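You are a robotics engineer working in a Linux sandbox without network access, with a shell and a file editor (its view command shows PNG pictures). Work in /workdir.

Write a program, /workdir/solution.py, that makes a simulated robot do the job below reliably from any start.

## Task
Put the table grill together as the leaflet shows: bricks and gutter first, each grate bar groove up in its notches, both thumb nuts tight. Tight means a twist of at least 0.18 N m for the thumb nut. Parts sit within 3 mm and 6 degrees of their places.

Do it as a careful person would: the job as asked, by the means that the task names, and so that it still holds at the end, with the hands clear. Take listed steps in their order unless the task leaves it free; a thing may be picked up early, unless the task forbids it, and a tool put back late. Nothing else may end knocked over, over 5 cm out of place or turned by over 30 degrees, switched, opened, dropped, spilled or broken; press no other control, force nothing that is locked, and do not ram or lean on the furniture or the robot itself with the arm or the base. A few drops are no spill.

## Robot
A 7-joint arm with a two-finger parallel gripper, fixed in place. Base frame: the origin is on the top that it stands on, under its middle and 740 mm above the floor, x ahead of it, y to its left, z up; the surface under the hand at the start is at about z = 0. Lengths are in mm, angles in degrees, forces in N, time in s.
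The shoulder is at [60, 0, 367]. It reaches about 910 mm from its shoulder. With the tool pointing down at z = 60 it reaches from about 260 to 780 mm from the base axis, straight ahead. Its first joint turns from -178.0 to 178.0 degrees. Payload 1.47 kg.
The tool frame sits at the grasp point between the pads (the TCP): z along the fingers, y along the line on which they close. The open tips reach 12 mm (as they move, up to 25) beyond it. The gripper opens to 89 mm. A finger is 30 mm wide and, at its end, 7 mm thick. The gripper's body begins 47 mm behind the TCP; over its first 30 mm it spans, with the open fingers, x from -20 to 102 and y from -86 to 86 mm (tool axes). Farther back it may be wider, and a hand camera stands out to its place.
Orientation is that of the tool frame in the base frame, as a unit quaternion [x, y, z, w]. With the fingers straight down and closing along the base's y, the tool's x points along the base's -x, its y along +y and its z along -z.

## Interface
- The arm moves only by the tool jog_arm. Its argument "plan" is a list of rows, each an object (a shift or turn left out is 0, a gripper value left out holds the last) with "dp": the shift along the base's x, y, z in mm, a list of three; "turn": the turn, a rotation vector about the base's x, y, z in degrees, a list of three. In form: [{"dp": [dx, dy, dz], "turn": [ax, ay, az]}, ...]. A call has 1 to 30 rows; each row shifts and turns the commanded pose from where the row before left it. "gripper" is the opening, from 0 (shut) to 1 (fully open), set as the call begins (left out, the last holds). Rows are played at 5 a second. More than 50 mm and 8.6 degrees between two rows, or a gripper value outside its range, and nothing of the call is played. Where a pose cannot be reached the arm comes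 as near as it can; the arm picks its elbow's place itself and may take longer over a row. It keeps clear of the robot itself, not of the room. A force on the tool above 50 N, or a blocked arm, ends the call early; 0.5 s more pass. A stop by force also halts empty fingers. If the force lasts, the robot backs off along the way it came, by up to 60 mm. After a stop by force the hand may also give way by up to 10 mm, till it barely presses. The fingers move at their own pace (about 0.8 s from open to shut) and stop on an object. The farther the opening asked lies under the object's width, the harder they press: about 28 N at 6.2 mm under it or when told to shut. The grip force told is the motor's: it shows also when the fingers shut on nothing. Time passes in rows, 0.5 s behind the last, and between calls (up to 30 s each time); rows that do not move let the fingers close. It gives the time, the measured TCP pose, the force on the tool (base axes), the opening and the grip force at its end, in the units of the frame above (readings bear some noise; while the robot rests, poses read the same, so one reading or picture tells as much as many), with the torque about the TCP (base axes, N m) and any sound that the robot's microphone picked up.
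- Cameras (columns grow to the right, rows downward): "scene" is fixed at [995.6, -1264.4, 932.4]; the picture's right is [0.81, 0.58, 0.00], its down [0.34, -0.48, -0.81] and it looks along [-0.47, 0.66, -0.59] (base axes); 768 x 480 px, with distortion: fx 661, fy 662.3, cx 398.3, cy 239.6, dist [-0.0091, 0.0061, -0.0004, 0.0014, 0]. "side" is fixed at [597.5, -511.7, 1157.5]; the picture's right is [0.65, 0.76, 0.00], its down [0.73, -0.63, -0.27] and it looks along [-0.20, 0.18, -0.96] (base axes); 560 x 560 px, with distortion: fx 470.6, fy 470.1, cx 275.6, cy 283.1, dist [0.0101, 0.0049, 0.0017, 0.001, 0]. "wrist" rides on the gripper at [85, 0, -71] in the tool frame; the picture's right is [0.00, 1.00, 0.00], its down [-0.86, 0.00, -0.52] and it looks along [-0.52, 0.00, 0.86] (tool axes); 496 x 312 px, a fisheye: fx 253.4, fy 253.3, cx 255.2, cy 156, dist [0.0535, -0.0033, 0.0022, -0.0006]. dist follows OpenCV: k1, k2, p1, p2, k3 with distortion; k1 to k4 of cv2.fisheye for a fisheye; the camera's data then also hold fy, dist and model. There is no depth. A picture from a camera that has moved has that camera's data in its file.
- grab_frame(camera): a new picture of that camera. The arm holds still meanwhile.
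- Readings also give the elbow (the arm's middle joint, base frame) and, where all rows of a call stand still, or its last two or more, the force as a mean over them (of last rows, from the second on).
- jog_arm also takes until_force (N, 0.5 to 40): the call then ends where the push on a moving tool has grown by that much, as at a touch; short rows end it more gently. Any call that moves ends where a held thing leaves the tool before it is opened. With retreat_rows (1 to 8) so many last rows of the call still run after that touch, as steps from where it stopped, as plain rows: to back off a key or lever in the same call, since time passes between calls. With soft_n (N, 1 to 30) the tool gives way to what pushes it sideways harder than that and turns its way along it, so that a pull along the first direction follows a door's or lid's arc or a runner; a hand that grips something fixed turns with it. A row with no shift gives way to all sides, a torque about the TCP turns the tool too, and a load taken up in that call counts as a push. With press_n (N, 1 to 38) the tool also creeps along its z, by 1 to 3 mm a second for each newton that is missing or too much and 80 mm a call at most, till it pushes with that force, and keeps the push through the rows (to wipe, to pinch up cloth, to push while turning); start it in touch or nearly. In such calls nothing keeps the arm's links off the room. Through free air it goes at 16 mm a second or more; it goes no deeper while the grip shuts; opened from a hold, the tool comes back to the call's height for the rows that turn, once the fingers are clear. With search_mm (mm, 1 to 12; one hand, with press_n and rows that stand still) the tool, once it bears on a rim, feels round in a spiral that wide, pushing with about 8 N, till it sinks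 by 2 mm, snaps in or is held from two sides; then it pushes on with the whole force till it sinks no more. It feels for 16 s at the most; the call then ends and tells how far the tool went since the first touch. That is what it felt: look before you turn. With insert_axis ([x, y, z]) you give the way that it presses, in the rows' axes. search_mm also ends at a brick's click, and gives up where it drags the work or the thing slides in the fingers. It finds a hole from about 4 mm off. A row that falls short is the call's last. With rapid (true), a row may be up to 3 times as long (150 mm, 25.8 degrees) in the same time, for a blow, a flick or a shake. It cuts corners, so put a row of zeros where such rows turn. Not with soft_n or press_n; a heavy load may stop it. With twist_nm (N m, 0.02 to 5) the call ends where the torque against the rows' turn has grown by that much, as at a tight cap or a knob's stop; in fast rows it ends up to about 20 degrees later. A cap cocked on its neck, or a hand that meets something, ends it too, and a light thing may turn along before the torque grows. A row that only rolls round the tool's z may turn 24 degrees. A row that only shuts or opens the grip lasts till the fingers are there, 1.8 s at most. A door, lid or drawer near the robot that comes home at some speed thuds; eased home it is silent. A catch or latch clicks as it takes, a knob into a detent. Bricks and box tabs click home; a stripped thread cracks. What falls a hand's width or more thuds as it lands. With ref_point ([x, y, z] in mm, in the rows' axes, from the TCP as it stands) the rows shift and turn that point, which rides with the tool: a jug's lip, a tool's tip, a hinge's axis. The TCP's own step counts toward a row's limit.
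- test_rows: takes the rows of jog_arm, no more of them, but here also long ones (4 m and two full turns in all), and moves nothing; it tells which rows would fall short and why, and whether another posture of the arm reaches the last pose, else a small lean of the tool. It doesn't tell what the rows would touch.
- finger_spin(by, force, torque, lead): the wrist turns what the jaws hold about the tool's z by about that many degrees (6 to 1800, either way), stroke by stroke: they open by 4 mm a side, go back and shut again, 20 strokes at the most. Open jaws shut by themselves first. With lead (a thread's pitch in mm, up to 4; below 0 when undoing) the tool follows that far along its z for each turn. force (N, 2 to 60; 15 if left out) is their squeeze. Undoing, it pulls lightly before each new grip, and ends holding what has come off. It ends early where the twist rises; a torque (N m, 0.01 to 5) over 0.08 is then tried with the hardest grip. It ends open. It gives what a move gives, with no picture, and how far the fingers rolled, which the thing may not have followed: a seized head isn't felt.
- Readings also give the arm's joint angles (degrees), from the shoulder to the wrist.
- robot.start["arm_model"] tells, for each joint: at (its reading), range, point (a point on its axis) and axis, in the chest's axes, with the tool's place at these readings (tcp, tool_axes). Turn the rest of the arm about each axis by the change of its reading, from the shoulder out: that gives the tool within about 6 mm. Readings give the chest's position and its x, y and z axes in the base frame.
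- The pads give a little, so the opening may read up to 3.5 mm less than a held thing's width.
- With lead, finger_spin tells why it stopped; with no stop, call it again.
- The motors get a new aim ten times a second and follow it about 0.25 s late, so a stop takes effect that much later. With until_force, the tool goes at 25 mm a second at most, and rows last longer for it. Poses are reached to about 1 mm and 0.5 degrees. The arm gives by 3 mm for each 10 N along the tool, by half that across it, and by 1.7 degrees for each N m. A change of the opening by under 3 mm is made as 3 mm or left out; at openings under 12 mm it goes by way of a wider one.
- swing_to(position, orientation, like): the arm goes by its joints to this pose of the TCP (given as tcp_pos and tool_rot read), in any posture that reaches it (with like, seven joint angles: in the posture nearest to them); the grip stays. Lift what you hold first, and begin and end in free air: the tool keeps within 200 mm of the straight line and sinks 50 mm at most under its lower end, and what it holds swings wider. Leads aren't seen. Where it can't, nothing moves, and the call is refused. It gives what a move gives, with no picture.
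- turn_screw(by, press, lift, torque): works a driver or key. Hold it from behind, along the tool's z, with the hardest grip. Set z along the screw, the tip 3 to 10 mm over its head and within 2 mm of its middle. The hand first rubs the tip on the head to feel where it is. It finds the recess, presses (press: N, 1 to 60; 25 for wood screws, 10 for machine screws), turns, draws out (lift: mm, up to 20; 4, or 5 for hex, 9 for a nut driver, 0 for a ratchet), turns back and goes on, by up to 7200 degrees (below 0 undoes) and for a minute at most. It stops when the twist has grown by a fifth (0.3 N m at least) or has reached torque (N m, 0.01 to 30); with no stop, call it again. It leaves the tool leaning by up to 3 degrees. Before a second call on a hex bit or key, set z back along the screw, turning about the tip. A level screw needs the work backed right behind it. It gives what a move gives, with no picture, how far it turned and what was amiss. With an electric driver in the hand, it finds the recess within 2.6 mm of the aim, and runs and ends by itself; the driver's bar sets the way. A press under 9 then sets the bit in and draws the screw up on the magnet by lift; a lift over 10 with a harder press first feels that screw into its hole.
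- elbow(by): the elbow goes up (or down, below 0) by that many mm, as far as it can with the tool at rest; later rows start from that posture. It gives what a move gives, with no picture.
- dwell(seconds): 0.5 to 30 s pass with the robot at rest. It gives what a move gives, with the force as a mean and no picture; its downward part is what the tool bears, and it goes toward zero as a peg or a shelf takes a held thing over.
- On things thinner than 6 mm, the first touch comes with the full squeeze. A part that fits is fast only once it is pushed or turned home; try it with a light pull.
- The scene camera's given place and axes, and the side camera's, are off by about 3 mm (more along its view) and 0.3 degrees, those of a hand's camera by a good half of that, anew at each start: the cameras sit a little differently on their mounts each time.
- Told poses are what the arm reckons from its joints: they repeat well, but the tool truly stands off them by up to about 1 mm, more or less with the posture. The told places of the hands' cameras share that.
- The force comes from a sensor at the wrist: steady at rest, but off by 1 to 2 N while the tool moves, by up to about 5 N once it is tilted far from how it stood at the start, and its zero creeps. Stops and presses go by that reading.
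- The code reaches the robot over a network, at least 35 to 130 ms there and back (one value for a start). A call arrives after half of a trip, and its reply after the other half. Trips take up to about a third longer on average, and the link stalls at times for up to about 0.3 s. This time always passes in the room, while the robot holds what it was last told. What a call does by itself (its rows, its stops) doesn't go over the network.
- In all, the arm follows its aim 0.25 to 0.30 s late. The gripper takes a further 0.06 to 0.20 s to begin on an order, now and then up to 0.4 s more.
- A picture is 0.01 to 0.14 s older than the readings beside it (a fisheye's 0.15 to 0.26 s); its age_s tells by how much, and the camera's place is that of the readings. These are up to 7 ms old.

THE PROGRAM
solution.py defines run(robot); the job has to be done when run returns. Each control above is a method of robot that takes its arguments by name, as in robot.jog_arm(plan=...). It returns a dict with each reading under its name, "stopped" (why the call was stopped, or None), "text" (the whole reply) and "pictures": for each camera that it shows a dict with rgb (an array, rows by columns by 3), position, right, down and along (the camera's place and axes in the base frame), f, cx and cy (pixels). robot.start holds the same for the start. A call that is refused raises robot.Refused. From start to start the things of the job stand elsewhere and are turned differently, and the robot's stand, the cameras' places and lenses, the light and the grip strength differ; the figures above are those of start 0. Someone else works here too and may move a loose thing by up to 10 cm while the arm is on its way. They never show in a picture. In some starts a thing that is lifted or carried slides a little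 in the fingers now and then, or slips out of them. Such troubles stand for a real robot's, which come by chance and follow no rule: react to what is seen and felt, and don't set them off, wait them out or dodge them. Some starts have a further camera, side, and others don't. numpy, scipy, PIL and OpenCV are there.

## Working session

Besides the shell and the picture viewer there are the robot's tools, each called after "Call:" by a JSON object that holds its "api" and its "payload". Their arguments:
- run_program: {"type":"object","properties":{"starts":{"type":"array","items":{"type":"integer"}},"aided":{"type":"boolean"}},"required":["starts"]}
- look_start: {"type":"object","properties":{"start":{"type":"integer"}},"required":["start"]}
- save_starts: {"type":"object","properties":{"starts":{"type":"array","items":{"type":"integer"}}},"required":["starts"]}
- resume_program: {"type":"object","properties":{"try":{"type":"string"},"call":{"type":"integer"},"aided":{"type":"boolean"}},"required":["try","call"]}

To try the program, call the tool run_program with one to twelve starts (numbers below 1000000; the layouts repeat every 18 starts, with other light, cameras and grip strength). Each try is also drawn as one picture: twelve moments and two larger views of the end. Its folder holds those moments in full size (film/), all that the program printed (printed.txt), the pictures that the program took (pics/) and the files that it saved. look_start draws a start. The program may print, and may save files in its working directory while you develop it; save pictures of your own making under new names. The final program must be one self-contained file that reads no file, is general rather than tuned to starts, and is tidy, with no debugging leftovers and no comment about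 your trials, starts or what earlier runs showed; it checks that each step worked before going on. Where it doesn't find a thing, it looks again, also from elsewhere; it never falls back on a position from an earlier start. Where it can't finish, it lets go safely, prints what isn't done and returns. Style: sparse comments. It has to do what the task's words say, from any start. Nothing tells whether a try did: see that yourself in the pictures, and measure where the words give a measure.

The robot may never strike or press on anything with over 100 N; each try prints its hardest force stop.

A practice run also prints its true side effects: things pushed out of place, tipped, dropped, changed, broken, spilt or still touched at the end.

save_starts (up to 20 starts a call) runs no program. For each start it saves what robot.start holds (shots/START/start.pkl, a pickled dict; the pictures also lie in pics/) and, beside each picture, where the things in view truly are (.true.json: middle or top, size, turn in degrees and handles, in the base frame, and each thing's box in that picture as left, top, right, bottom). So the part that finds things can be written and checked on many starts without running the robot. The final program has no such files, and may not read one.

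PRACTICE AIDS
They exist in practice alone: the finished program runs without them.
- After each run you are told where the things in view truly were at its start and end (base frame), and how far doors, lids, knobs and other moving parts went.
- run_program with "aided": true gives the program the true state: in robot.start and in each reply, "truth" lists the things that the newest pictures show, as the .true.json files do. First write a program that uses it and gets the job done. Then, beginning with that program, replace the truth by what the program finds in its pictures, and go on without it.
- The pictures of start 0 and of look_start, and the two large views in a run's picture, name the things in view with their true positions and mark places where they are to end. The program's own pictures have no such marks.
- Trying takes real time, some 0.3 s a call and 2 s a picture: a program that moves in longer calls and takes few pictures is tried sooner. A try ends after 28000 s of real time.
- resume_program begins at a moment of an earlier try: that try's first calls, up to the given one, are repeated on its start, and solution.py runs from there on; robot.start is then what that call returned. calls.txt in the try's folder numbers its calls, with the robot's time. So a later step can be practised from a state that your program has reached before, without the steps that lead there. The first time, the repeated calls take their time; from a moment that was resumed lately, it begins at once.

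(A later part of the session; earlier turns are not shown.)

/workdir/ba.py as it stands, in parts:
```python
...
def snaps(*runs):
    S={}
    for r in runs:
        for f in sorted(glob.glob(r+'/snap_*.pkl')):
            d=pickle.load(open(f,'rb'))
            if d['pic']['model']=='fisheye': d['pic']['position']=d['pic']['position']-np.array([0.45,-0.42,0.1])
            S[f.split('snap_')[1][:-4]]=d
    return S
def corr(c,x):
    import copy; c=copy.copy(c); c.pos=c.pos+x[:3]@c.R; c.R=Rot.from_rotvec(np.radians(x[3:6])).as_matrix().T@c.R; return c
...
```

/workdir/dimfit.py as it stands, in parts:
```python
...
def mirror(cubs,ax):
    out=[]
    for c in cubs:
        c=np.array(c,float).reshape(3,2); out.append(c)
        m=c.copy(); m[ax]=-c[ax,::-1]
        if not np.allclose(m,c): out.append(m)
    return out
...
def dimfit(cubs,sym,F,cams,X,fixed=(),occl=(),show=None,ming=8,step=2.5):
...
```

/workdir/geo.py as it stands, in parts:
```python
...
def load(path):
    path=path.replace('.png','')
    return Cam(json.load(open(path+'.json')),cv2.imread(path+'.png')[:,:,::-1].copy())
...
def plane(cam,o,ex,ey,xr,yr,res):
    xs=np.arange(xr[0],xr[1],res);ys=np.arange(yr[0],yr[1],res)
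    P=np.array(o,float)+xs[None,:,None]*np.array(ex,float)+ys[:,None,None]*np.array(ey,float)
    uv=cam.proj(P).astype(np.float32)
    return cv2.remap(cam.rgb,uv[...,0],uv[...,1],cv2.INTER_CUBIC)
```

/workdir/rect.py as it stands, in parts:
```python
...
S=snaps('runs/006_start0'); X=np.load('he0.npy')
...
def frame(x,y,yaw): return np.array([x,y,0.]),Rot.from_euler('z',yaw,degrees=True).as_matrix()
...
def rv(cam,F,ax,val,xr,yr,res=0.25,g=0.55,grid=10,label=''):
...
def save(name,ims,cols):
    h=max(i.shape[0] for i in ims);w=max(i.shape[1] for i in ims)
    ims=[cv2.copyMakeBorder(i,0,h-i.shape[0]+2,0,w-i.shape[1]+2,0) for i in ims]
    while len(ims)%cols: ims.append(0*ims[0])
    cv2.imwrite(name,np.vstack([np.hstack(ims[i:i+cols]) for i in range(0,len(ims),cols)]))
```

View /workdir/v/a.png

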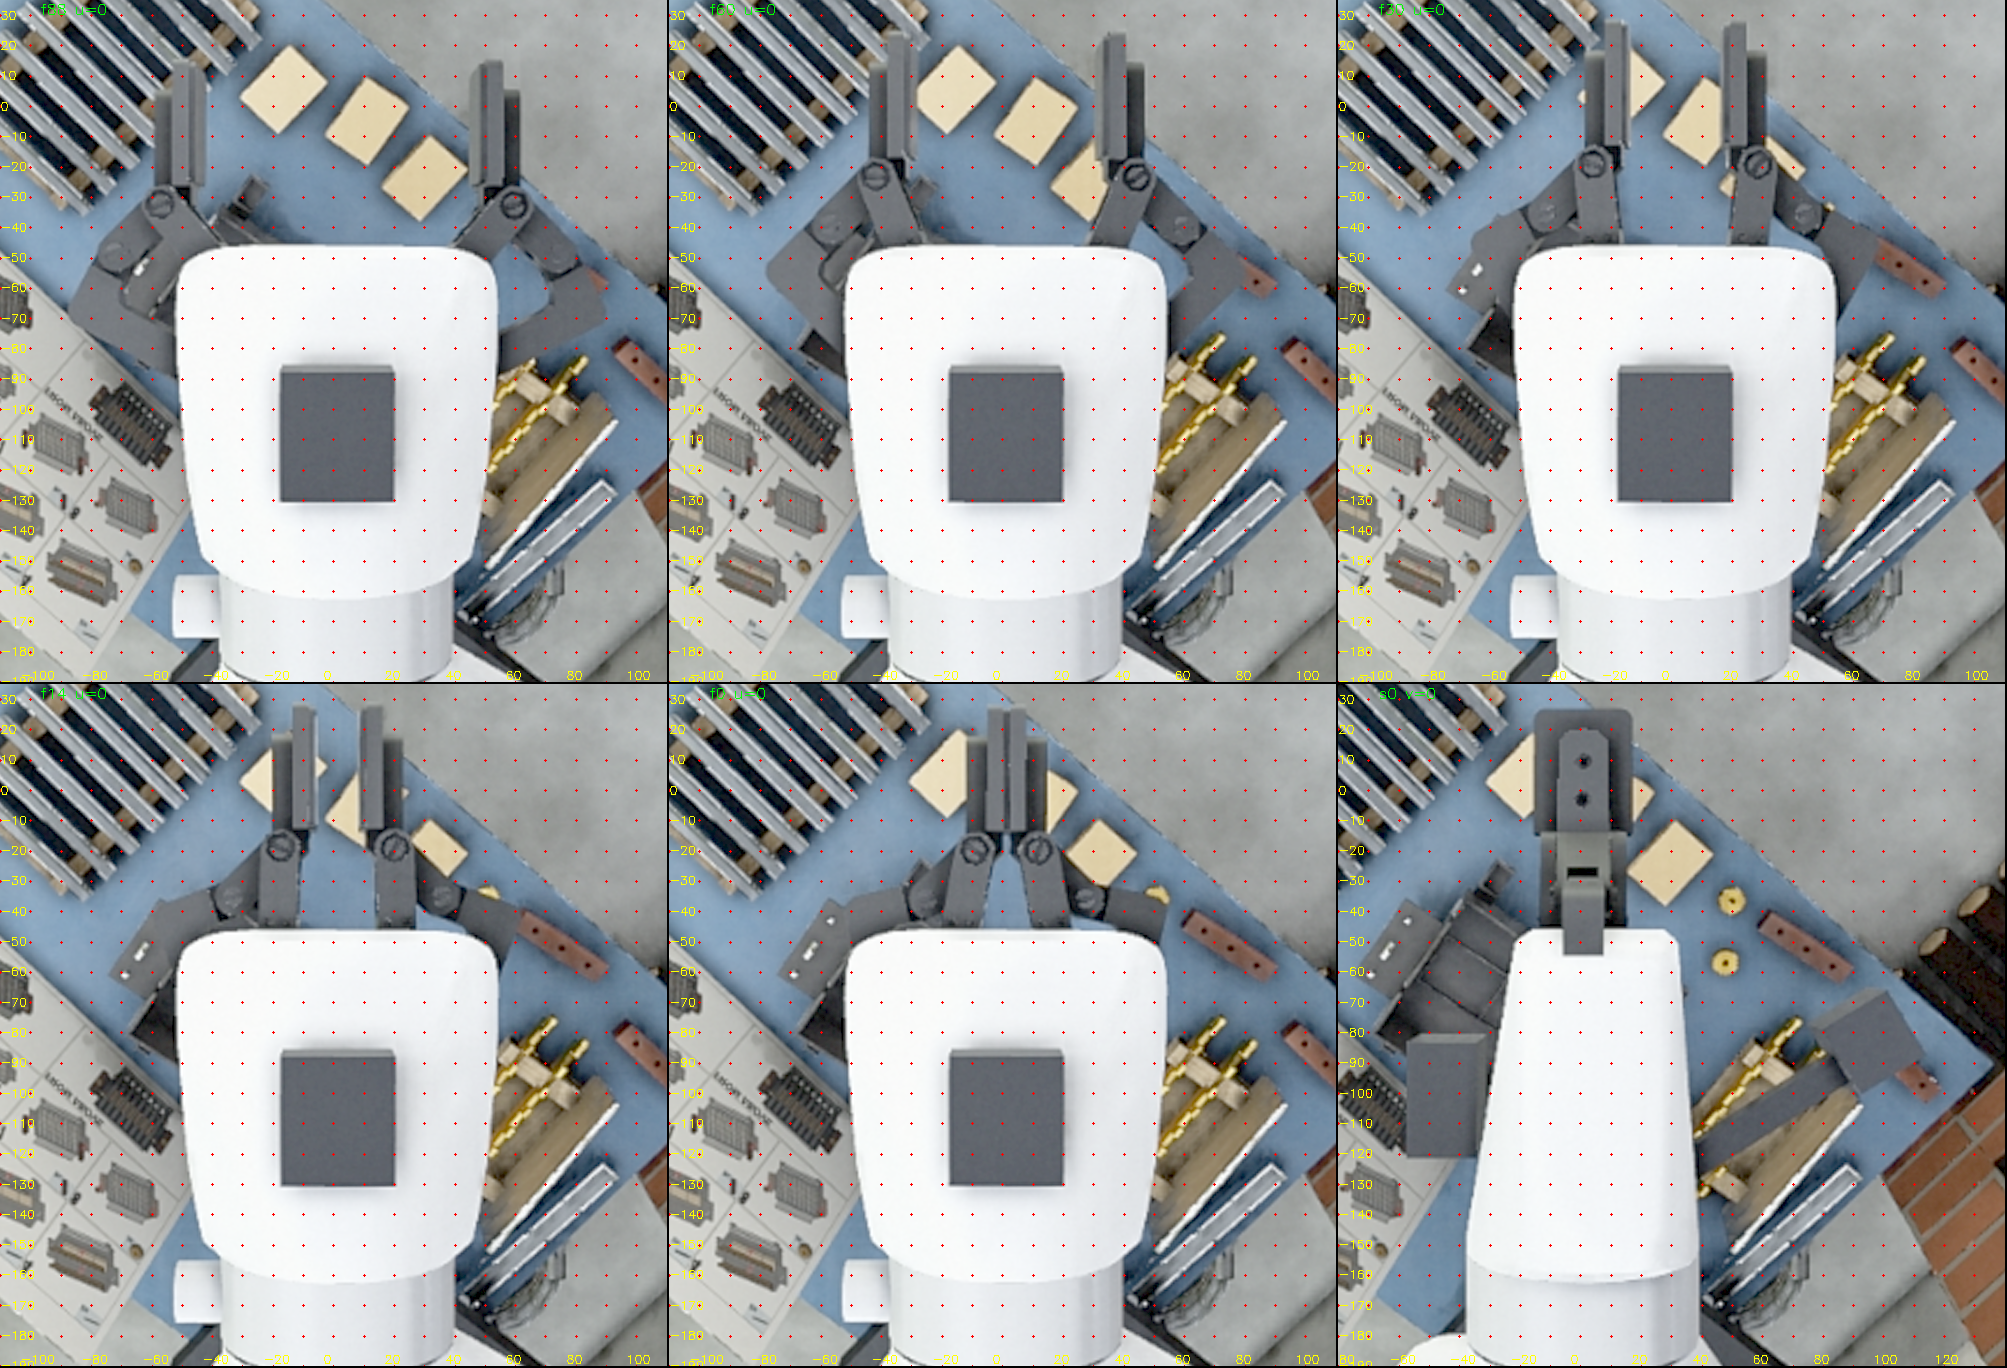

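```bash
cd /workdir && python3 - <<'E'
import numpy as np,pickle
np.set_printoptions(precision=2,suppress=True,linewidth=200)
for r,s in (('005_start0',0),('005_start3',3)):
    q=np.load(f'runs/{r}/q.npy'); c=np.cumsum(q[:,:3],0); p=q[:,6:9]
    st=pickle.load(open(f'shots/{s}/start.pkl','rb')); rt=st['pictures']['scene']['right']; a=np.arctan2(rt[1],rt[0]); print(np.degrees(a),st['tcp_pos'])
    R=np.array([[np.cos(a),np.sin(a),0],[-np.sin(a),np.cos(a),0],[0,0,1]])
    print(p[57:85:2].T)
    L=p[85:115]@R.T
    z=np.exp(2j*np.pi*L).mean(0); print('coherence',abs(z),np.angle(z)/2/np.pi, (np.array(st['tcp_pos'])@R.T)%1,(np.array(st['pictures']['scene']['position'])@R.T)%1)
    print((p[85:115]-c[85:115]).std(0))
E
cat > t.py <<'E'
from rect import *
import json
ims=[]
for s in range(18):
    st=pickle.load(open(f'shots/{s}/start.pkl','rb')); c=Cam(st['pictures']['side'])
    im=rv(c,frame(0,0,0),'z',0,(100,660),(-300,260),1.4,0.8,50,str(s))
    ims.append(im)
save('v/a.png',ims[:],5)
E
python3 t.py
```

```text
35.49238680114171 [378.0, -267.2, 375.6]
[[ 350.2  350.1  350.1  349.8  349.8  350.   350.   350.   350.   350.   349.8  349.8  349.8  349.9]
 [-299.2 -299.2 -299.2 -299.2 -299.2 -299.2 -299.2 -299.2 -299.2 -299.2 -299.4 -299.4 -299.5 -299.5]
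 [ 200.8  200.7  200.7  201.5  201.5  202.6  202.5  202.5  202.5  202.5  201.4  201.4  200.3  200.4]]
coherence [0.41 0.08 0.12] [-0.12  0.11  0.06] [0.63 0.98 0.6 ] [0.51 0.49 0.4 ]
[0.29 0.29 0.28]
27.057002312125913 [212.1, -438.9, 360.6]
[[ 350.7  350.7  350.7  350.7  350.7  350.8  350.7  350.7  350.7  350.5  350.6  350.6  350.6  350.7]
 [-300.6 -300.5 -300.5 -300.5 -300.4 -300.5 -300.4 -300.4 -300.4 -300.3 -300.3 -300.3 -300.3 -300.3]
 [ 201.2  201.2  201.2  202.2  202.1  203.5  203.4  203.4  203.4  201.9  202.   202.   201.   201.1]]
coherence [0.11 0.06 0.23] [ 0.22 -0.15  0.  ] [0.24 0.66 0.6 ] [0.23 0.36 0.4 ]
[0.27 0.37 0.27]
```

View /workdir/v/a.png

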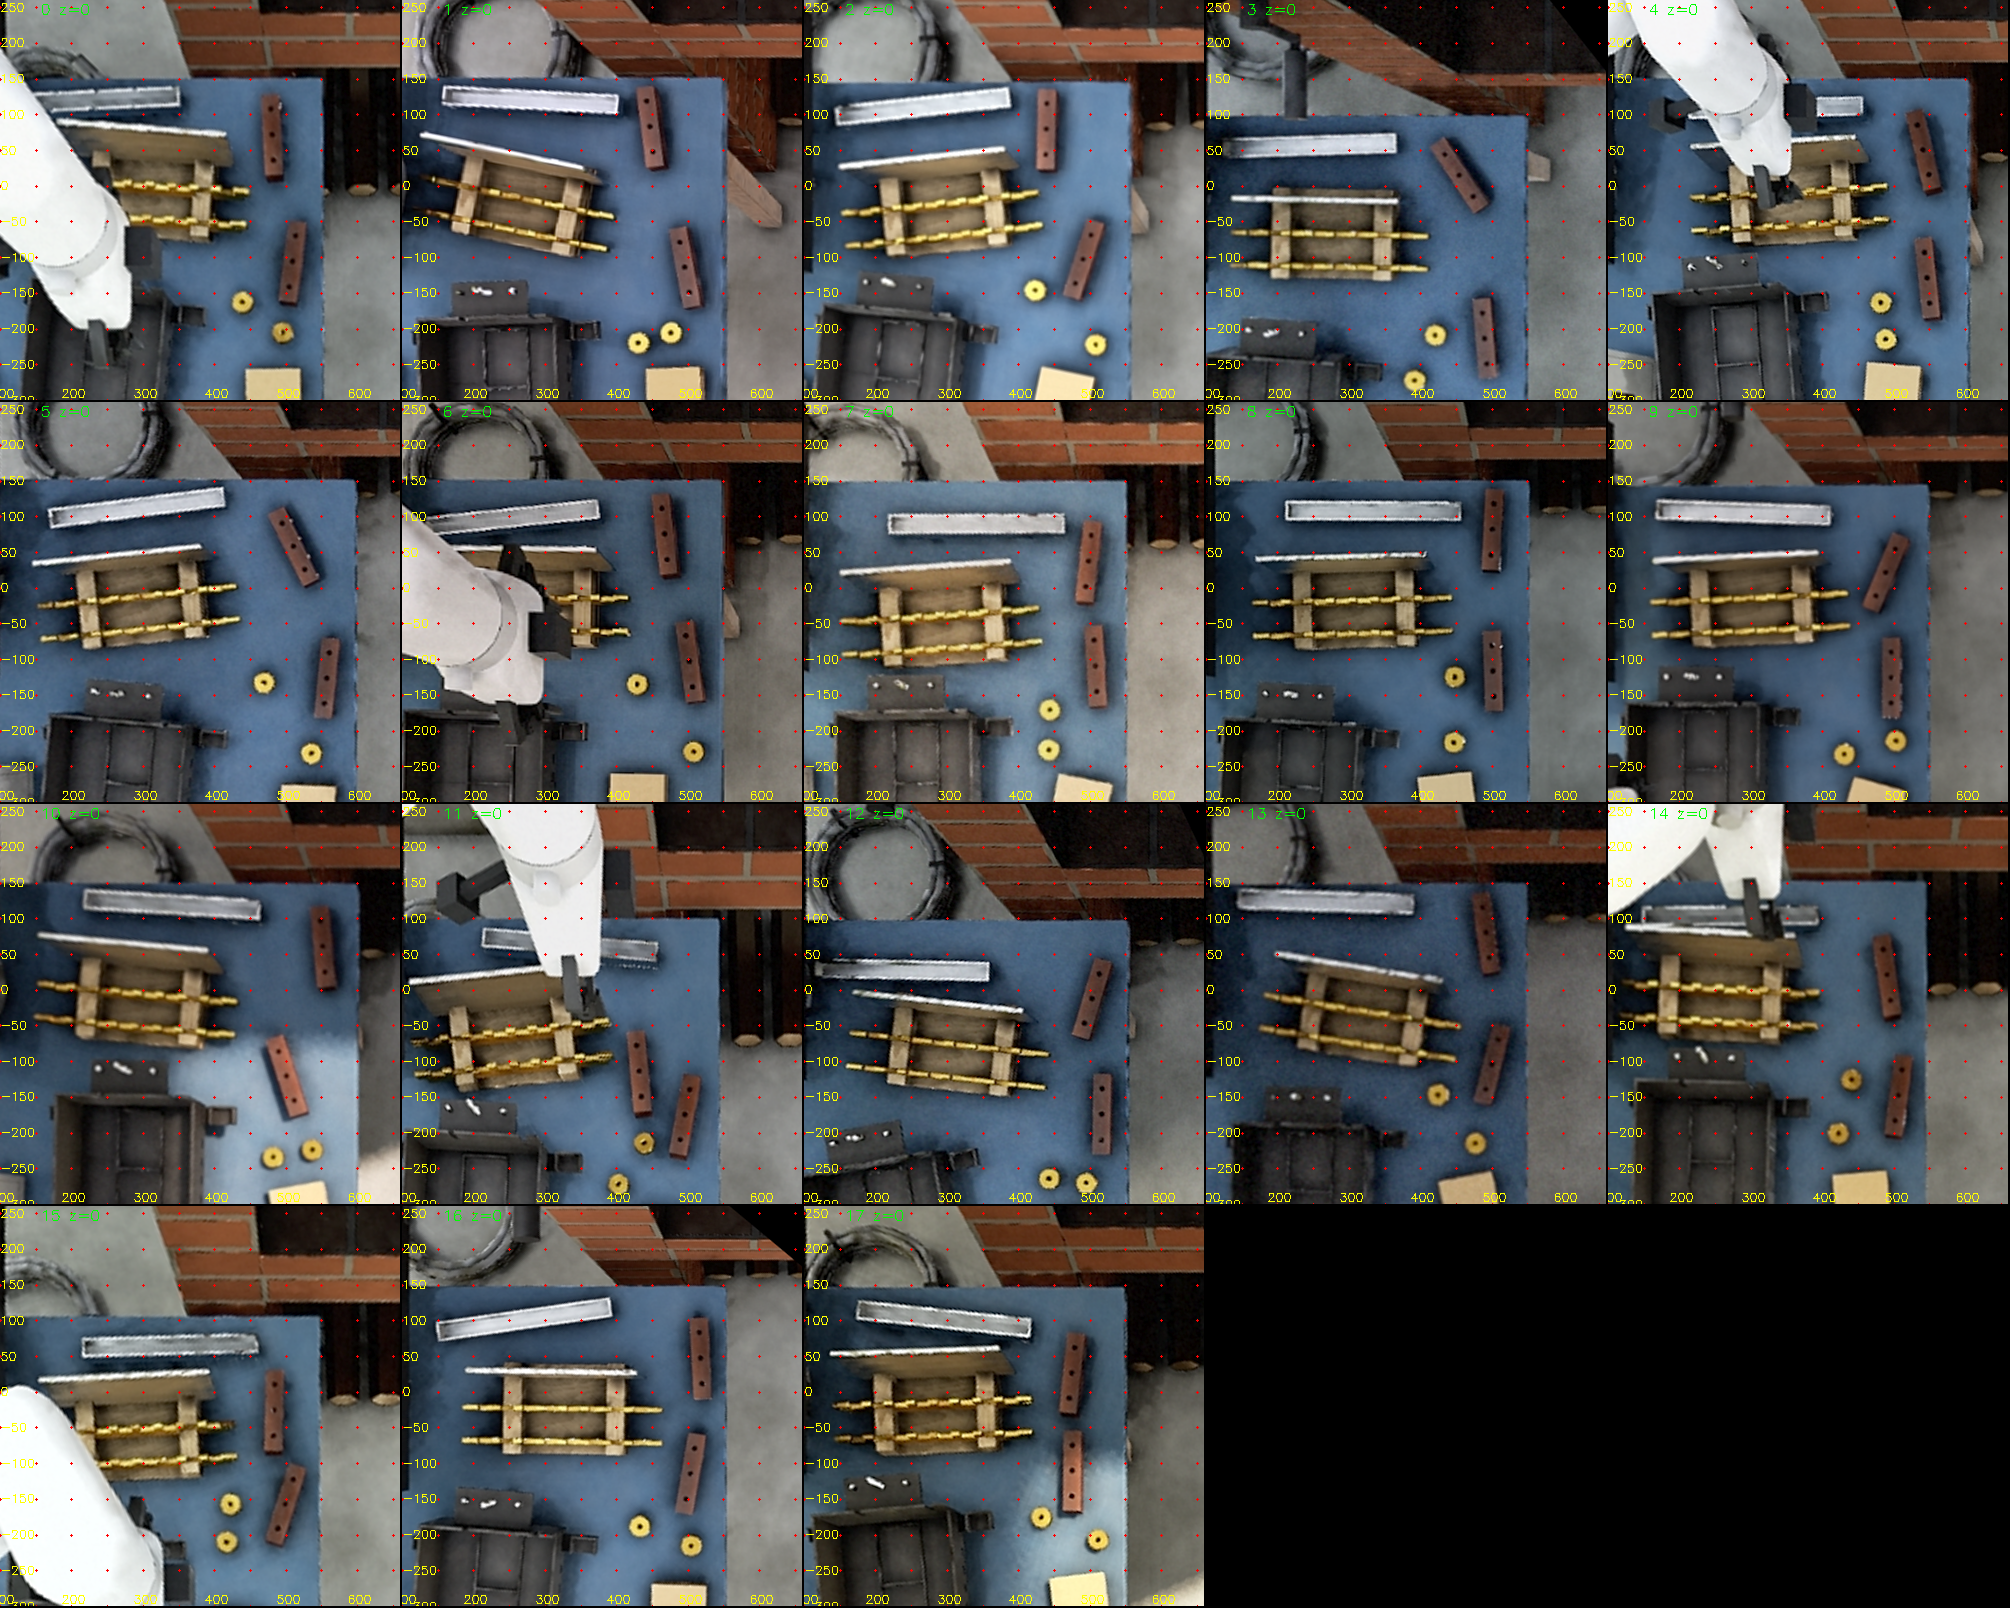

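```bash
cd /workdir && cat > t.py <<'E'
from rect import *
import json
ims=[]
for s in range(18):
    st=pickle.load(open(f'shots/{s}/start.pkl','rb')); c=Cam(st['pictures']['side']); d=Cam(st['pictures']['scene'])
    best=[]
    for y in range(100,330,3):
        A=[plane(k,(0,y,0),(1,0,0),(0,0,-1),(380,800),(-160,-30),2).astype('f4') for k in (c,d)]
        m=(A[0].sum(2)>0)&(A[1].sum(2)>0)
        g=[(a[...,1]+a[...,2]-a[...,0])/(a.sum(2)+20) for a in A]; g=[cv2.GaussianBlur(a,(0,0),1)-cv2.GaussianBlur(a,(0,0),5) for a in g]
        m=cv2.erode(m.astype('u1'),np.ones((15,15)))>0
        best.append((np.corrcoef(g[0][m],g[1][m])[0,1] if m.sum()>300 else 0,y))
    sc,y=max(best)
    T={t['name']:t for t in json.load(open(f'shots/{s}/pics/000_scene.true.json'))['things']+json.load(open(f'shots/{s}/pics/000_side.true.json'))['things']}
    print(s,round(sc,2),y,[(T[k]['centre'],T[k]['yaw']) for k in('fat gutter','wind shield')],st['tcp_pos'])
    ims.append(rv(d,frame(0,0,0),'v',y,(150,650),(-100,500),1.6,0.8,50,str(s)))
save('v/a.png',ims[:],6)
E
python3 t.py
```

```text
0 0.48 193 [([235.0, 107.0, 11.0], -177.0), ([320.0, 32.0, 50.0], 176.0)] [378.0, -267.2, 375.6]
1 0.56 208 [([292.0, 111.0, 11.0], 177.0), ([288.0, 20.0, 50.0], 168.0)] [296.3, -398.8, 350.5]
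2 0.5 301 [([268.0, 108.0, 11.0], -174.0), ([292.0, 18.0, 50.0], -174.0)] [10.3, -469.4, 306.8]
3 0.23 229 [([255.0, 56.0, 11.0], -178.0), ([289.0, -20.0, 50.0], 179.0)] [212.1, -438.9, 360.6]
4 0.76 199 [([338.0, 99.0, 11.0], -179.0), ([356.0, 25.0, 50.0], -176.0)] [456.1, -81.5, 358.6]
5 0.5 202 [([302.0, 105.0, 11.0], -173.0), ([301.0, 28.0, 50.0], -174.0)] [315.1, -319.1, 383.5]
6 0.63 259 [([266.0, 88.0, 11.0], -174.0), ([295.0, 23.0, 50.0], 180.0)] [433.3, -165.4, 357.3]
7 0.41 160 [([346.0, 82.0, 11.0], -180.0), ([296.0, 0.0, 50.0], -176.0)] [57.1, -466.0, 358.5]
8 0.48 208 [([336.0, 101.0, 11.0], 180.0), ([309.0, 23.0, 50.0], -178.0)] [170.2, -494.4, 366.0]
9 0.38 190 [([297.0, 107.0, 11.0], 178.0), ([306.0, 33.0, 50.0], -177.0)] [268.1, -306.0, 339.7]
10 0.77 199 [([349.0, 110.0, 11.0], 177.0), ([311.0, 31.0, 50.0], 175.0)] [184.0, -327.5, 380.8]
11 0.46 229 [([346.0, 50.0, 11.0], 175.0), ([262.0, -28.0, 50.0], -174.0)] [429.7, -161.3, 368.6]
12 0.53 151 [([243.0, 25.0, 11.0], 179.0), ([319.0, -32.0, 50.0], 174.0)] [29.4, -508.5, 345.8]
13 0.46 247 [([274.0, 118.0, 11.0], 178.0), ([334.0, 11.0, 50.0], 171.0)] [258.6, -422.9, 329.9]
14 0.57 202 [([281.0, 89.0, 11.0], -179.0), ([271.0, 32.0, 50.0], 177.0)] [388.7, -47.9, 356.5]
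15 0.64 163 [([345.0, 49.0, 11.0], -178.0), ([298.0, -22.0, 50.0], -177.0)] [380.0, -338.7, 319.4]
16 0.4 220 [([274.0, 100.0, 11.0], -172.0), ([330.0, 23.0, 50.0], 179.0)] [0.6, -437.4, 370.3]
17 0.63 205 [([303.0, 95.0, 11.0], 174.0), ([290.0, 23.0, 50.0], -178.0)] [195.4, -450.2, 373.1]
```

View /workdir/v/a.png

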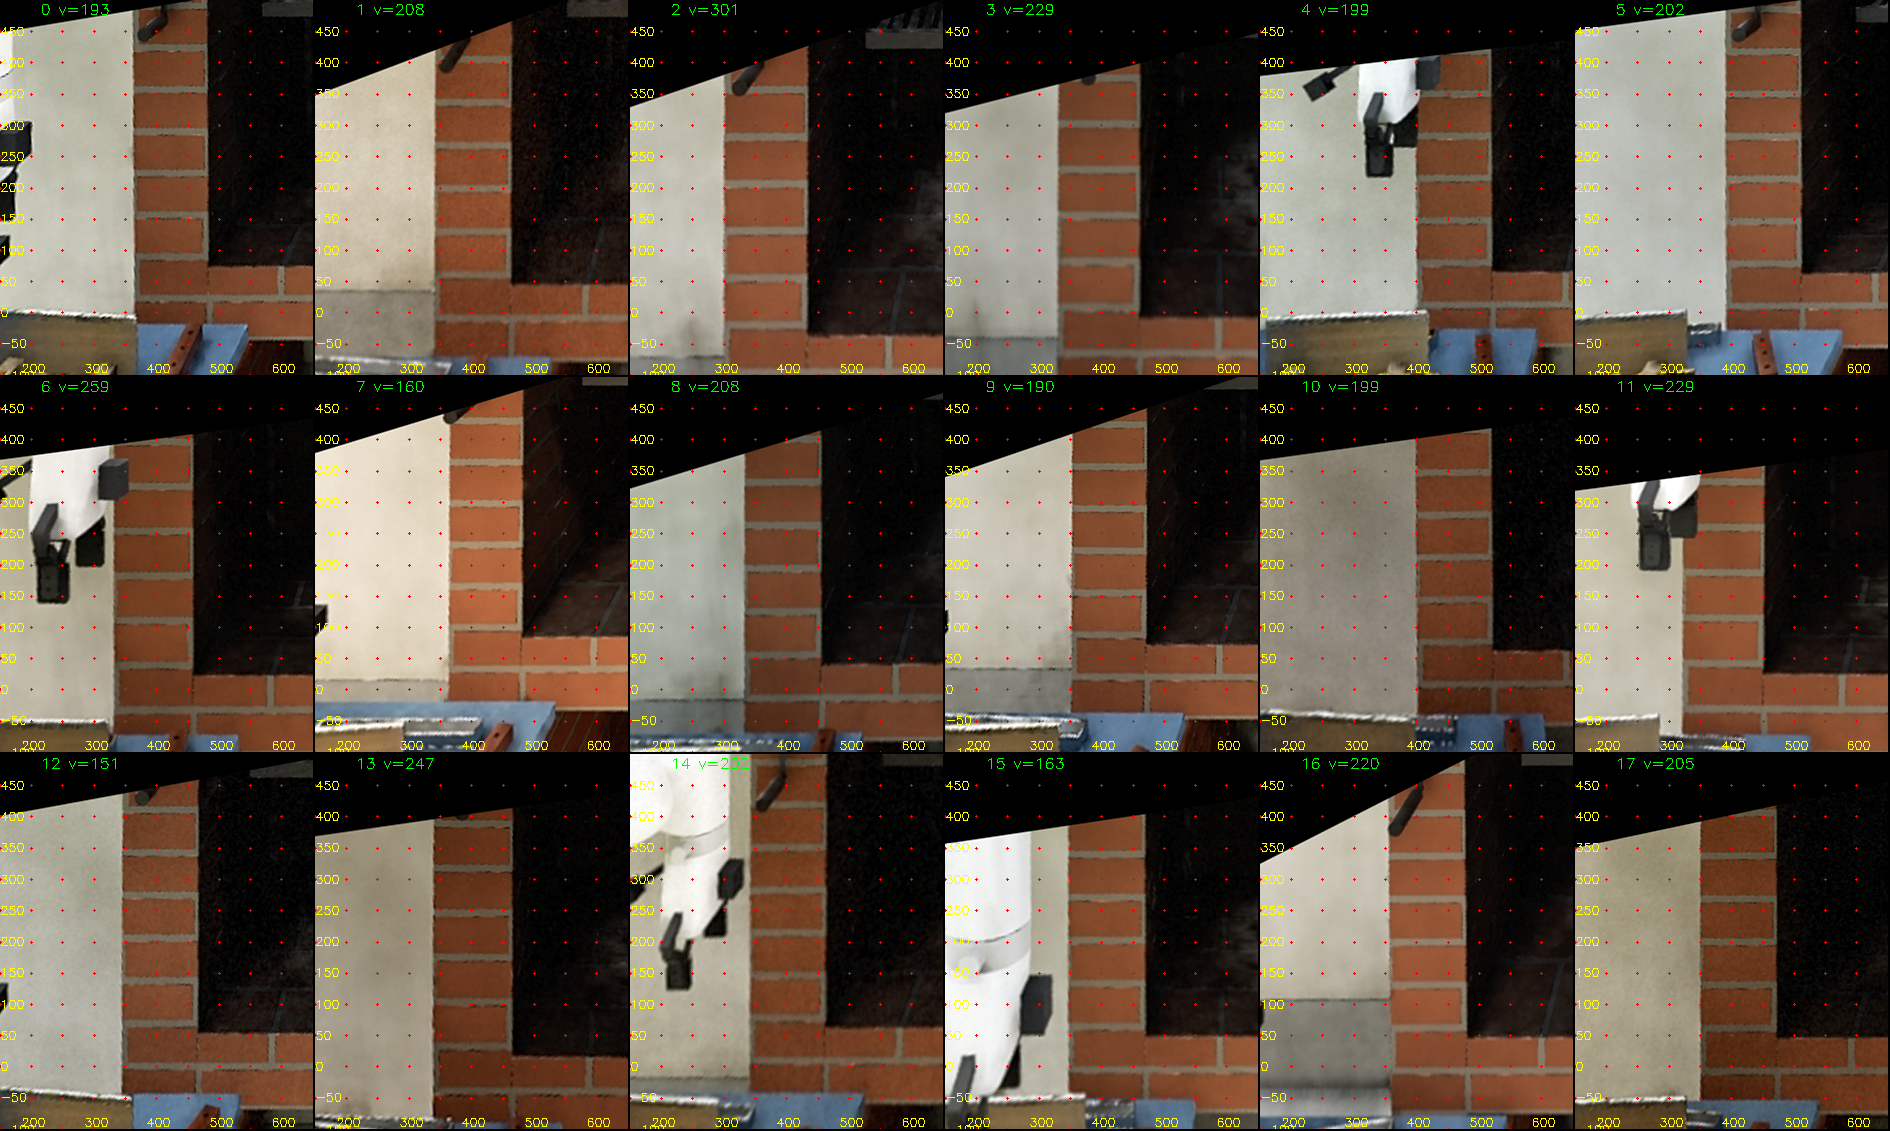

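```bash
cd /workdir && cat > t.py <<'E'
from dimfit import *
from rect import S,X,frame,rv,save,C
for s in range(0,18):
    st=pickle.load(open(f'shots/{s}/start.pkl','rb')); p=st['pictures']['wrist']; R=Rot.from_quat(st['tool_rot'])
    print(s,p['rgb'].shape,p['f'],p['cx'],p['cy'],p['dist'],R.inv().apply(np.array(p['position'])-st['tcp_pos']),R.inv().apply(p['along']),st['chest position'],st['gripper_width'])
print(p['along'],p['position'],st['arm_model'])
S3=snaps('runs/003_start0','runs/002_start0'); A={**{k:Cam(d['pic']) for k,d in S.items()},**{k+'_':Cam(d['pic']) for k,d in S3.items()}}
C={k:corr(c,X) for k,c in A.items()}
cu=lambda l:[np.array(c,float).reshape(3,2) for c in l]
print('gutter')
x,cs=dimfit(mirror([(-120,120,-13,13,0,2),(-120,120,11,13,2,22),(-120,120,-13,-11,2,22),(118,120,-11,11,2,22)],0),[0,1],frame(235,107,3),[A[k] for k in('r1_','r2_','r3_','r4_','rack0_')],X,fixed=[(2,0)],occl=cu([(-40,200,-110,-70,0,94)]))
print('shield')
x,cs=dimfit(mirror([(-110,110,-1,1,6,88),(-110,110,-4,4,88,94)],0),[0,1],frame(320,32,-4),[A[k] for k in('r0_','r1_','r2_','r3_','r4_','rack0_','r0','r6','r7','r6_','rack1_')],X,fixed=[(2,6)],show=[0,2,3,6])
F=frame(320,32,-4); Fb=frame(376,-616,95)
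save('v/b.png',[rv(C['r0'],F,'u',110,(-20,20),(60,105),0.1,0.8,5),rv(C['r0_'],F,'u',110,(-20,20),(60,105),0.1,0.8,5),rv(C['r0'],F,'u',110,(-20,20),(-5,40),0.1,0.8,5),rv(C['r6'],F,'v',-4,(80,120),(60,105),0.1,0.8,5),rv(C['r3_'],F,'v',4,(80,120),(60,105),0.1,0.8,5),
 rv(C['bar0'],Fb,'u',95,(-20,20),(-5,40),0.1,0.8,5),rv(C['bar1'],frame(447,-610,95),'u',95,(-20,20),(-5,40),0.1,0.8,5),rv(C['r4_'],frame(0,0,0),'z',95,(0,200),(-170,170),0.75,0.6,20),rv(C['r3_'],frame(0,0,0),'z',95,(0,200),(-170,170),0.75,0.6,20),rv(C['r0'],frame(0,0,0),'u',150,(-170,170),(-20,200),0.85,0.6,20)],5)
E
python3 t.py
```

```text
0 (312, 496, 3) 253.4 255.2 156.0 [ 0.053 -0.003  0.002 -0.001] [ 84.7  -0.4 -70.8] [-0.518  0.     0.855] [-0.1, 0.2, 367.1] 88.8
1 (312, 496, 3) 253.4 255.2 156.0 [ 0.053 -0.003  0.002 -0.001] [ 84.301  -0.331 -71.1  ] [-0.517 -0.003  0.856] [0.0, -0.0, 367.0] 88.8
2 (312, 496, 3) 253.4 255.2 156.0 [ 0.053 -0.003  0.002 -0.001] [ 85.6    -0.358 -71.001] [-0.518 -0.001  0.855] [-0.1, -0.0, 366.9] 88.8
3 (312, 496, 3) 253.4 255.2 156.0 [ 0.053 -0.003  0.002 -0.001] [ 84.5   0.3 -70.8] [-0.518 -0.002  0.855] [-0.1, 0.1, 367.0] 89.0
4 (312, 496, 3) 253.4 255.2 156.0 [ 0.053 -0.003  0.002 -0.001] [ 84.859   0.659 -70.571] [-0.516 -0.     0.857] [0.1, 0.0, 366.9] 88.8
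5 (312, 496, 3) 253.4 255.2 156.0 [ 0.053 -0.003  0.002 -0.001] [ 84.099   0.468 -70.9  ] [-0.519 -0.001  0.855] [0.1, 0.0, 367.0] 88.9
6 (312, 496, 3) 253.4 255.2 156.0 [ 0.053 -0.003  0.002 -0.001] [ 84.801  -0.53  -70.7  ] [-0.516 -0.001  0.857] [-0.0, 0.1, 366.9] 88.9
7 (312, 496, 3) 253.4 255.2 156.0 [ 0.053 -0.003  0.002 -0.001] [ 85.301  -0.472 -71.099] [-0.518  0.001  0.855] [-0.1, -0.2, 367.0] 88.8
8 (312, 496, 3) 253.4 255.2 156.0 [ 0.053 -0.003  0.002 -0.001] [ 84.4  -0.1 -71.1] [-0.518  0.001  0.856] [-0.1, -0.0, 366.9] 88.9
9 (312, 496, 3) 253.4 255.2 156.0 [ 0.053 -0.003  0.002 -0.001] [ 85.2  -0.7 -70.7] [-0.517 -0.001  0.856] [0.1, -0.1, 366.9] 88.8
10 (312, 496, 3) 253.4 255.2 156.0 [ 0.053 -0.003  0.002 -0.001] [ 85.4    -0.758 -71.202] [-0.517 -0.001  0.856] [0.1, 0.0, 367.0] 88.8
11 (312, 496, 3) 253.4 255.2 156.0 [ 0.053 -0.003  0.002 -0.001] [ 85.6   0.9 -71. ] [-0.518  0.002  0.855] [-0.0, 0.1, 367.2] 88.8
12 (312, 496, 3) 253.4 255.2 156.0 [ 0.053 -0.003  0.002 -0.001] [ 84.5   0.4 -71.2] [-0.517  0.001  0.856] [-0.1, 0.1, 366.9] 88.7
13 (312, 496, 3) 253.4 255.2 156.0 [ 0.053 -0.003  0.002 -0.001] [ 85.357  -0.713 -70.97 ] [-0.516  0.     0.856] [0.1, 0.2, 366.9] 88.7
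14 (312, 496, 3) 253.4 255.2 156.0 [ 0.053 -0.003  0.002 -0.001] [ 85.359   0.471 -70.371] [-0.517  0.001  0.856] [0.1, -0.2, 367.1] 88.8
15 (312, 496, 3) 253.4 255.2 156.0 [ 0.053 -0.003  0.002 -0.001] [ 85.6  -0.2 -70.9] [-0.516 -0.     0.856] [0.0, 0.1, 367.0] 88.9
16 (312, 496, 3) 253.4 255.2 156.0 [ 0.053 -0.003  0.002 -0.001] [ 84.642   0.7   -71.131] [-0.518 -0.001  0.855] [0.2, 0.1, 366.9] 88.8
17 (312, 496, 3) 253.4 255.2 156.0 [ 0.053 -0.003  0.002 -0.001] [ 85.4  -0.1 -70.9] [-0.516  0.001  0.856] [-0.0, -0.1, 366.9] 88.8
[ 0.516  0.001 -0.856] [ 110.  -450.3  444. ] {'at': [-73.35, -1.4, 0.07, 110.9, 0.0, 70.47, 106.71], 'range': [[-175.0, 175.0], [-116.0, 118.0], [-175.0, 175.0], [-3.0, 181.0], [-175.0, 175.0], [-95.0, 178.0], [-175.0, 175.0]], 'point': [[60.0, 0.0, 0.0], [60.0, 0.0, 0.0], [57.9, 6.9, 292.9], [73.0, -43.4, 294.2], [173.4, -377.4, 252.9], [173.4, -377.4, 252.9], [195.2, -450.2, 156.0]], 'axis': [[0.0, 0.0, 1.0], [0.9581, 0.2865, 0.0], [-0.007, 0.0234, 0.9997], [0.9577, 0.2876, 0.0], [0.2711, -0.9028, -0.3339], [0.9577, 0.2876, 0.0], [0.0001, -0.0005, -1.0]], 'slides': [False, False, False, False, False, False, False], 'tcp': [195.2, -450.3, 6.2], 'tool_axes': [[-1.0, -0.0001, -0.0001], [-0.0001, 1.0, -0.0005], [0.0001, -0.0005, -1.0]]}
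gutter
median 0.22949860524386168 pose [ 1.28   0.574  0.254  0.028 -0.025 -0.47 ] he [-0.228 -1.929 -2.517 -0.218  0.158  0.072] bias -0.6401457488387957 view sd [0.114 0.504 0.194 0.024 0.018 0.024]
u 118->118.77(0.31,65)  120->118.72(0.31,109)
v 11->12.41(0.06,538)  13->12.46(0.06,918)
z 0->0.00(0.01,324)  22->19.26(0.27,1240)
shield
median 0.2997390884827525 pose [ 0.687  0.597  0.234 -0.146 -0.047 -0.464] he [-0.059 -1.485 -2.307 -0.125  0.094  0.001] bias -0.4386679347972606 view sd [0.33  0.367 0.189 0.024 0.034 0.018]
u 110->109.91(0.24,326)
v 1->1.28(0.05,744)  4->2.76(0.04,1456)
z 6->6.00(0.01,449)  88->90.48(0.22,451)  94->91.70(0.22,1014)
```

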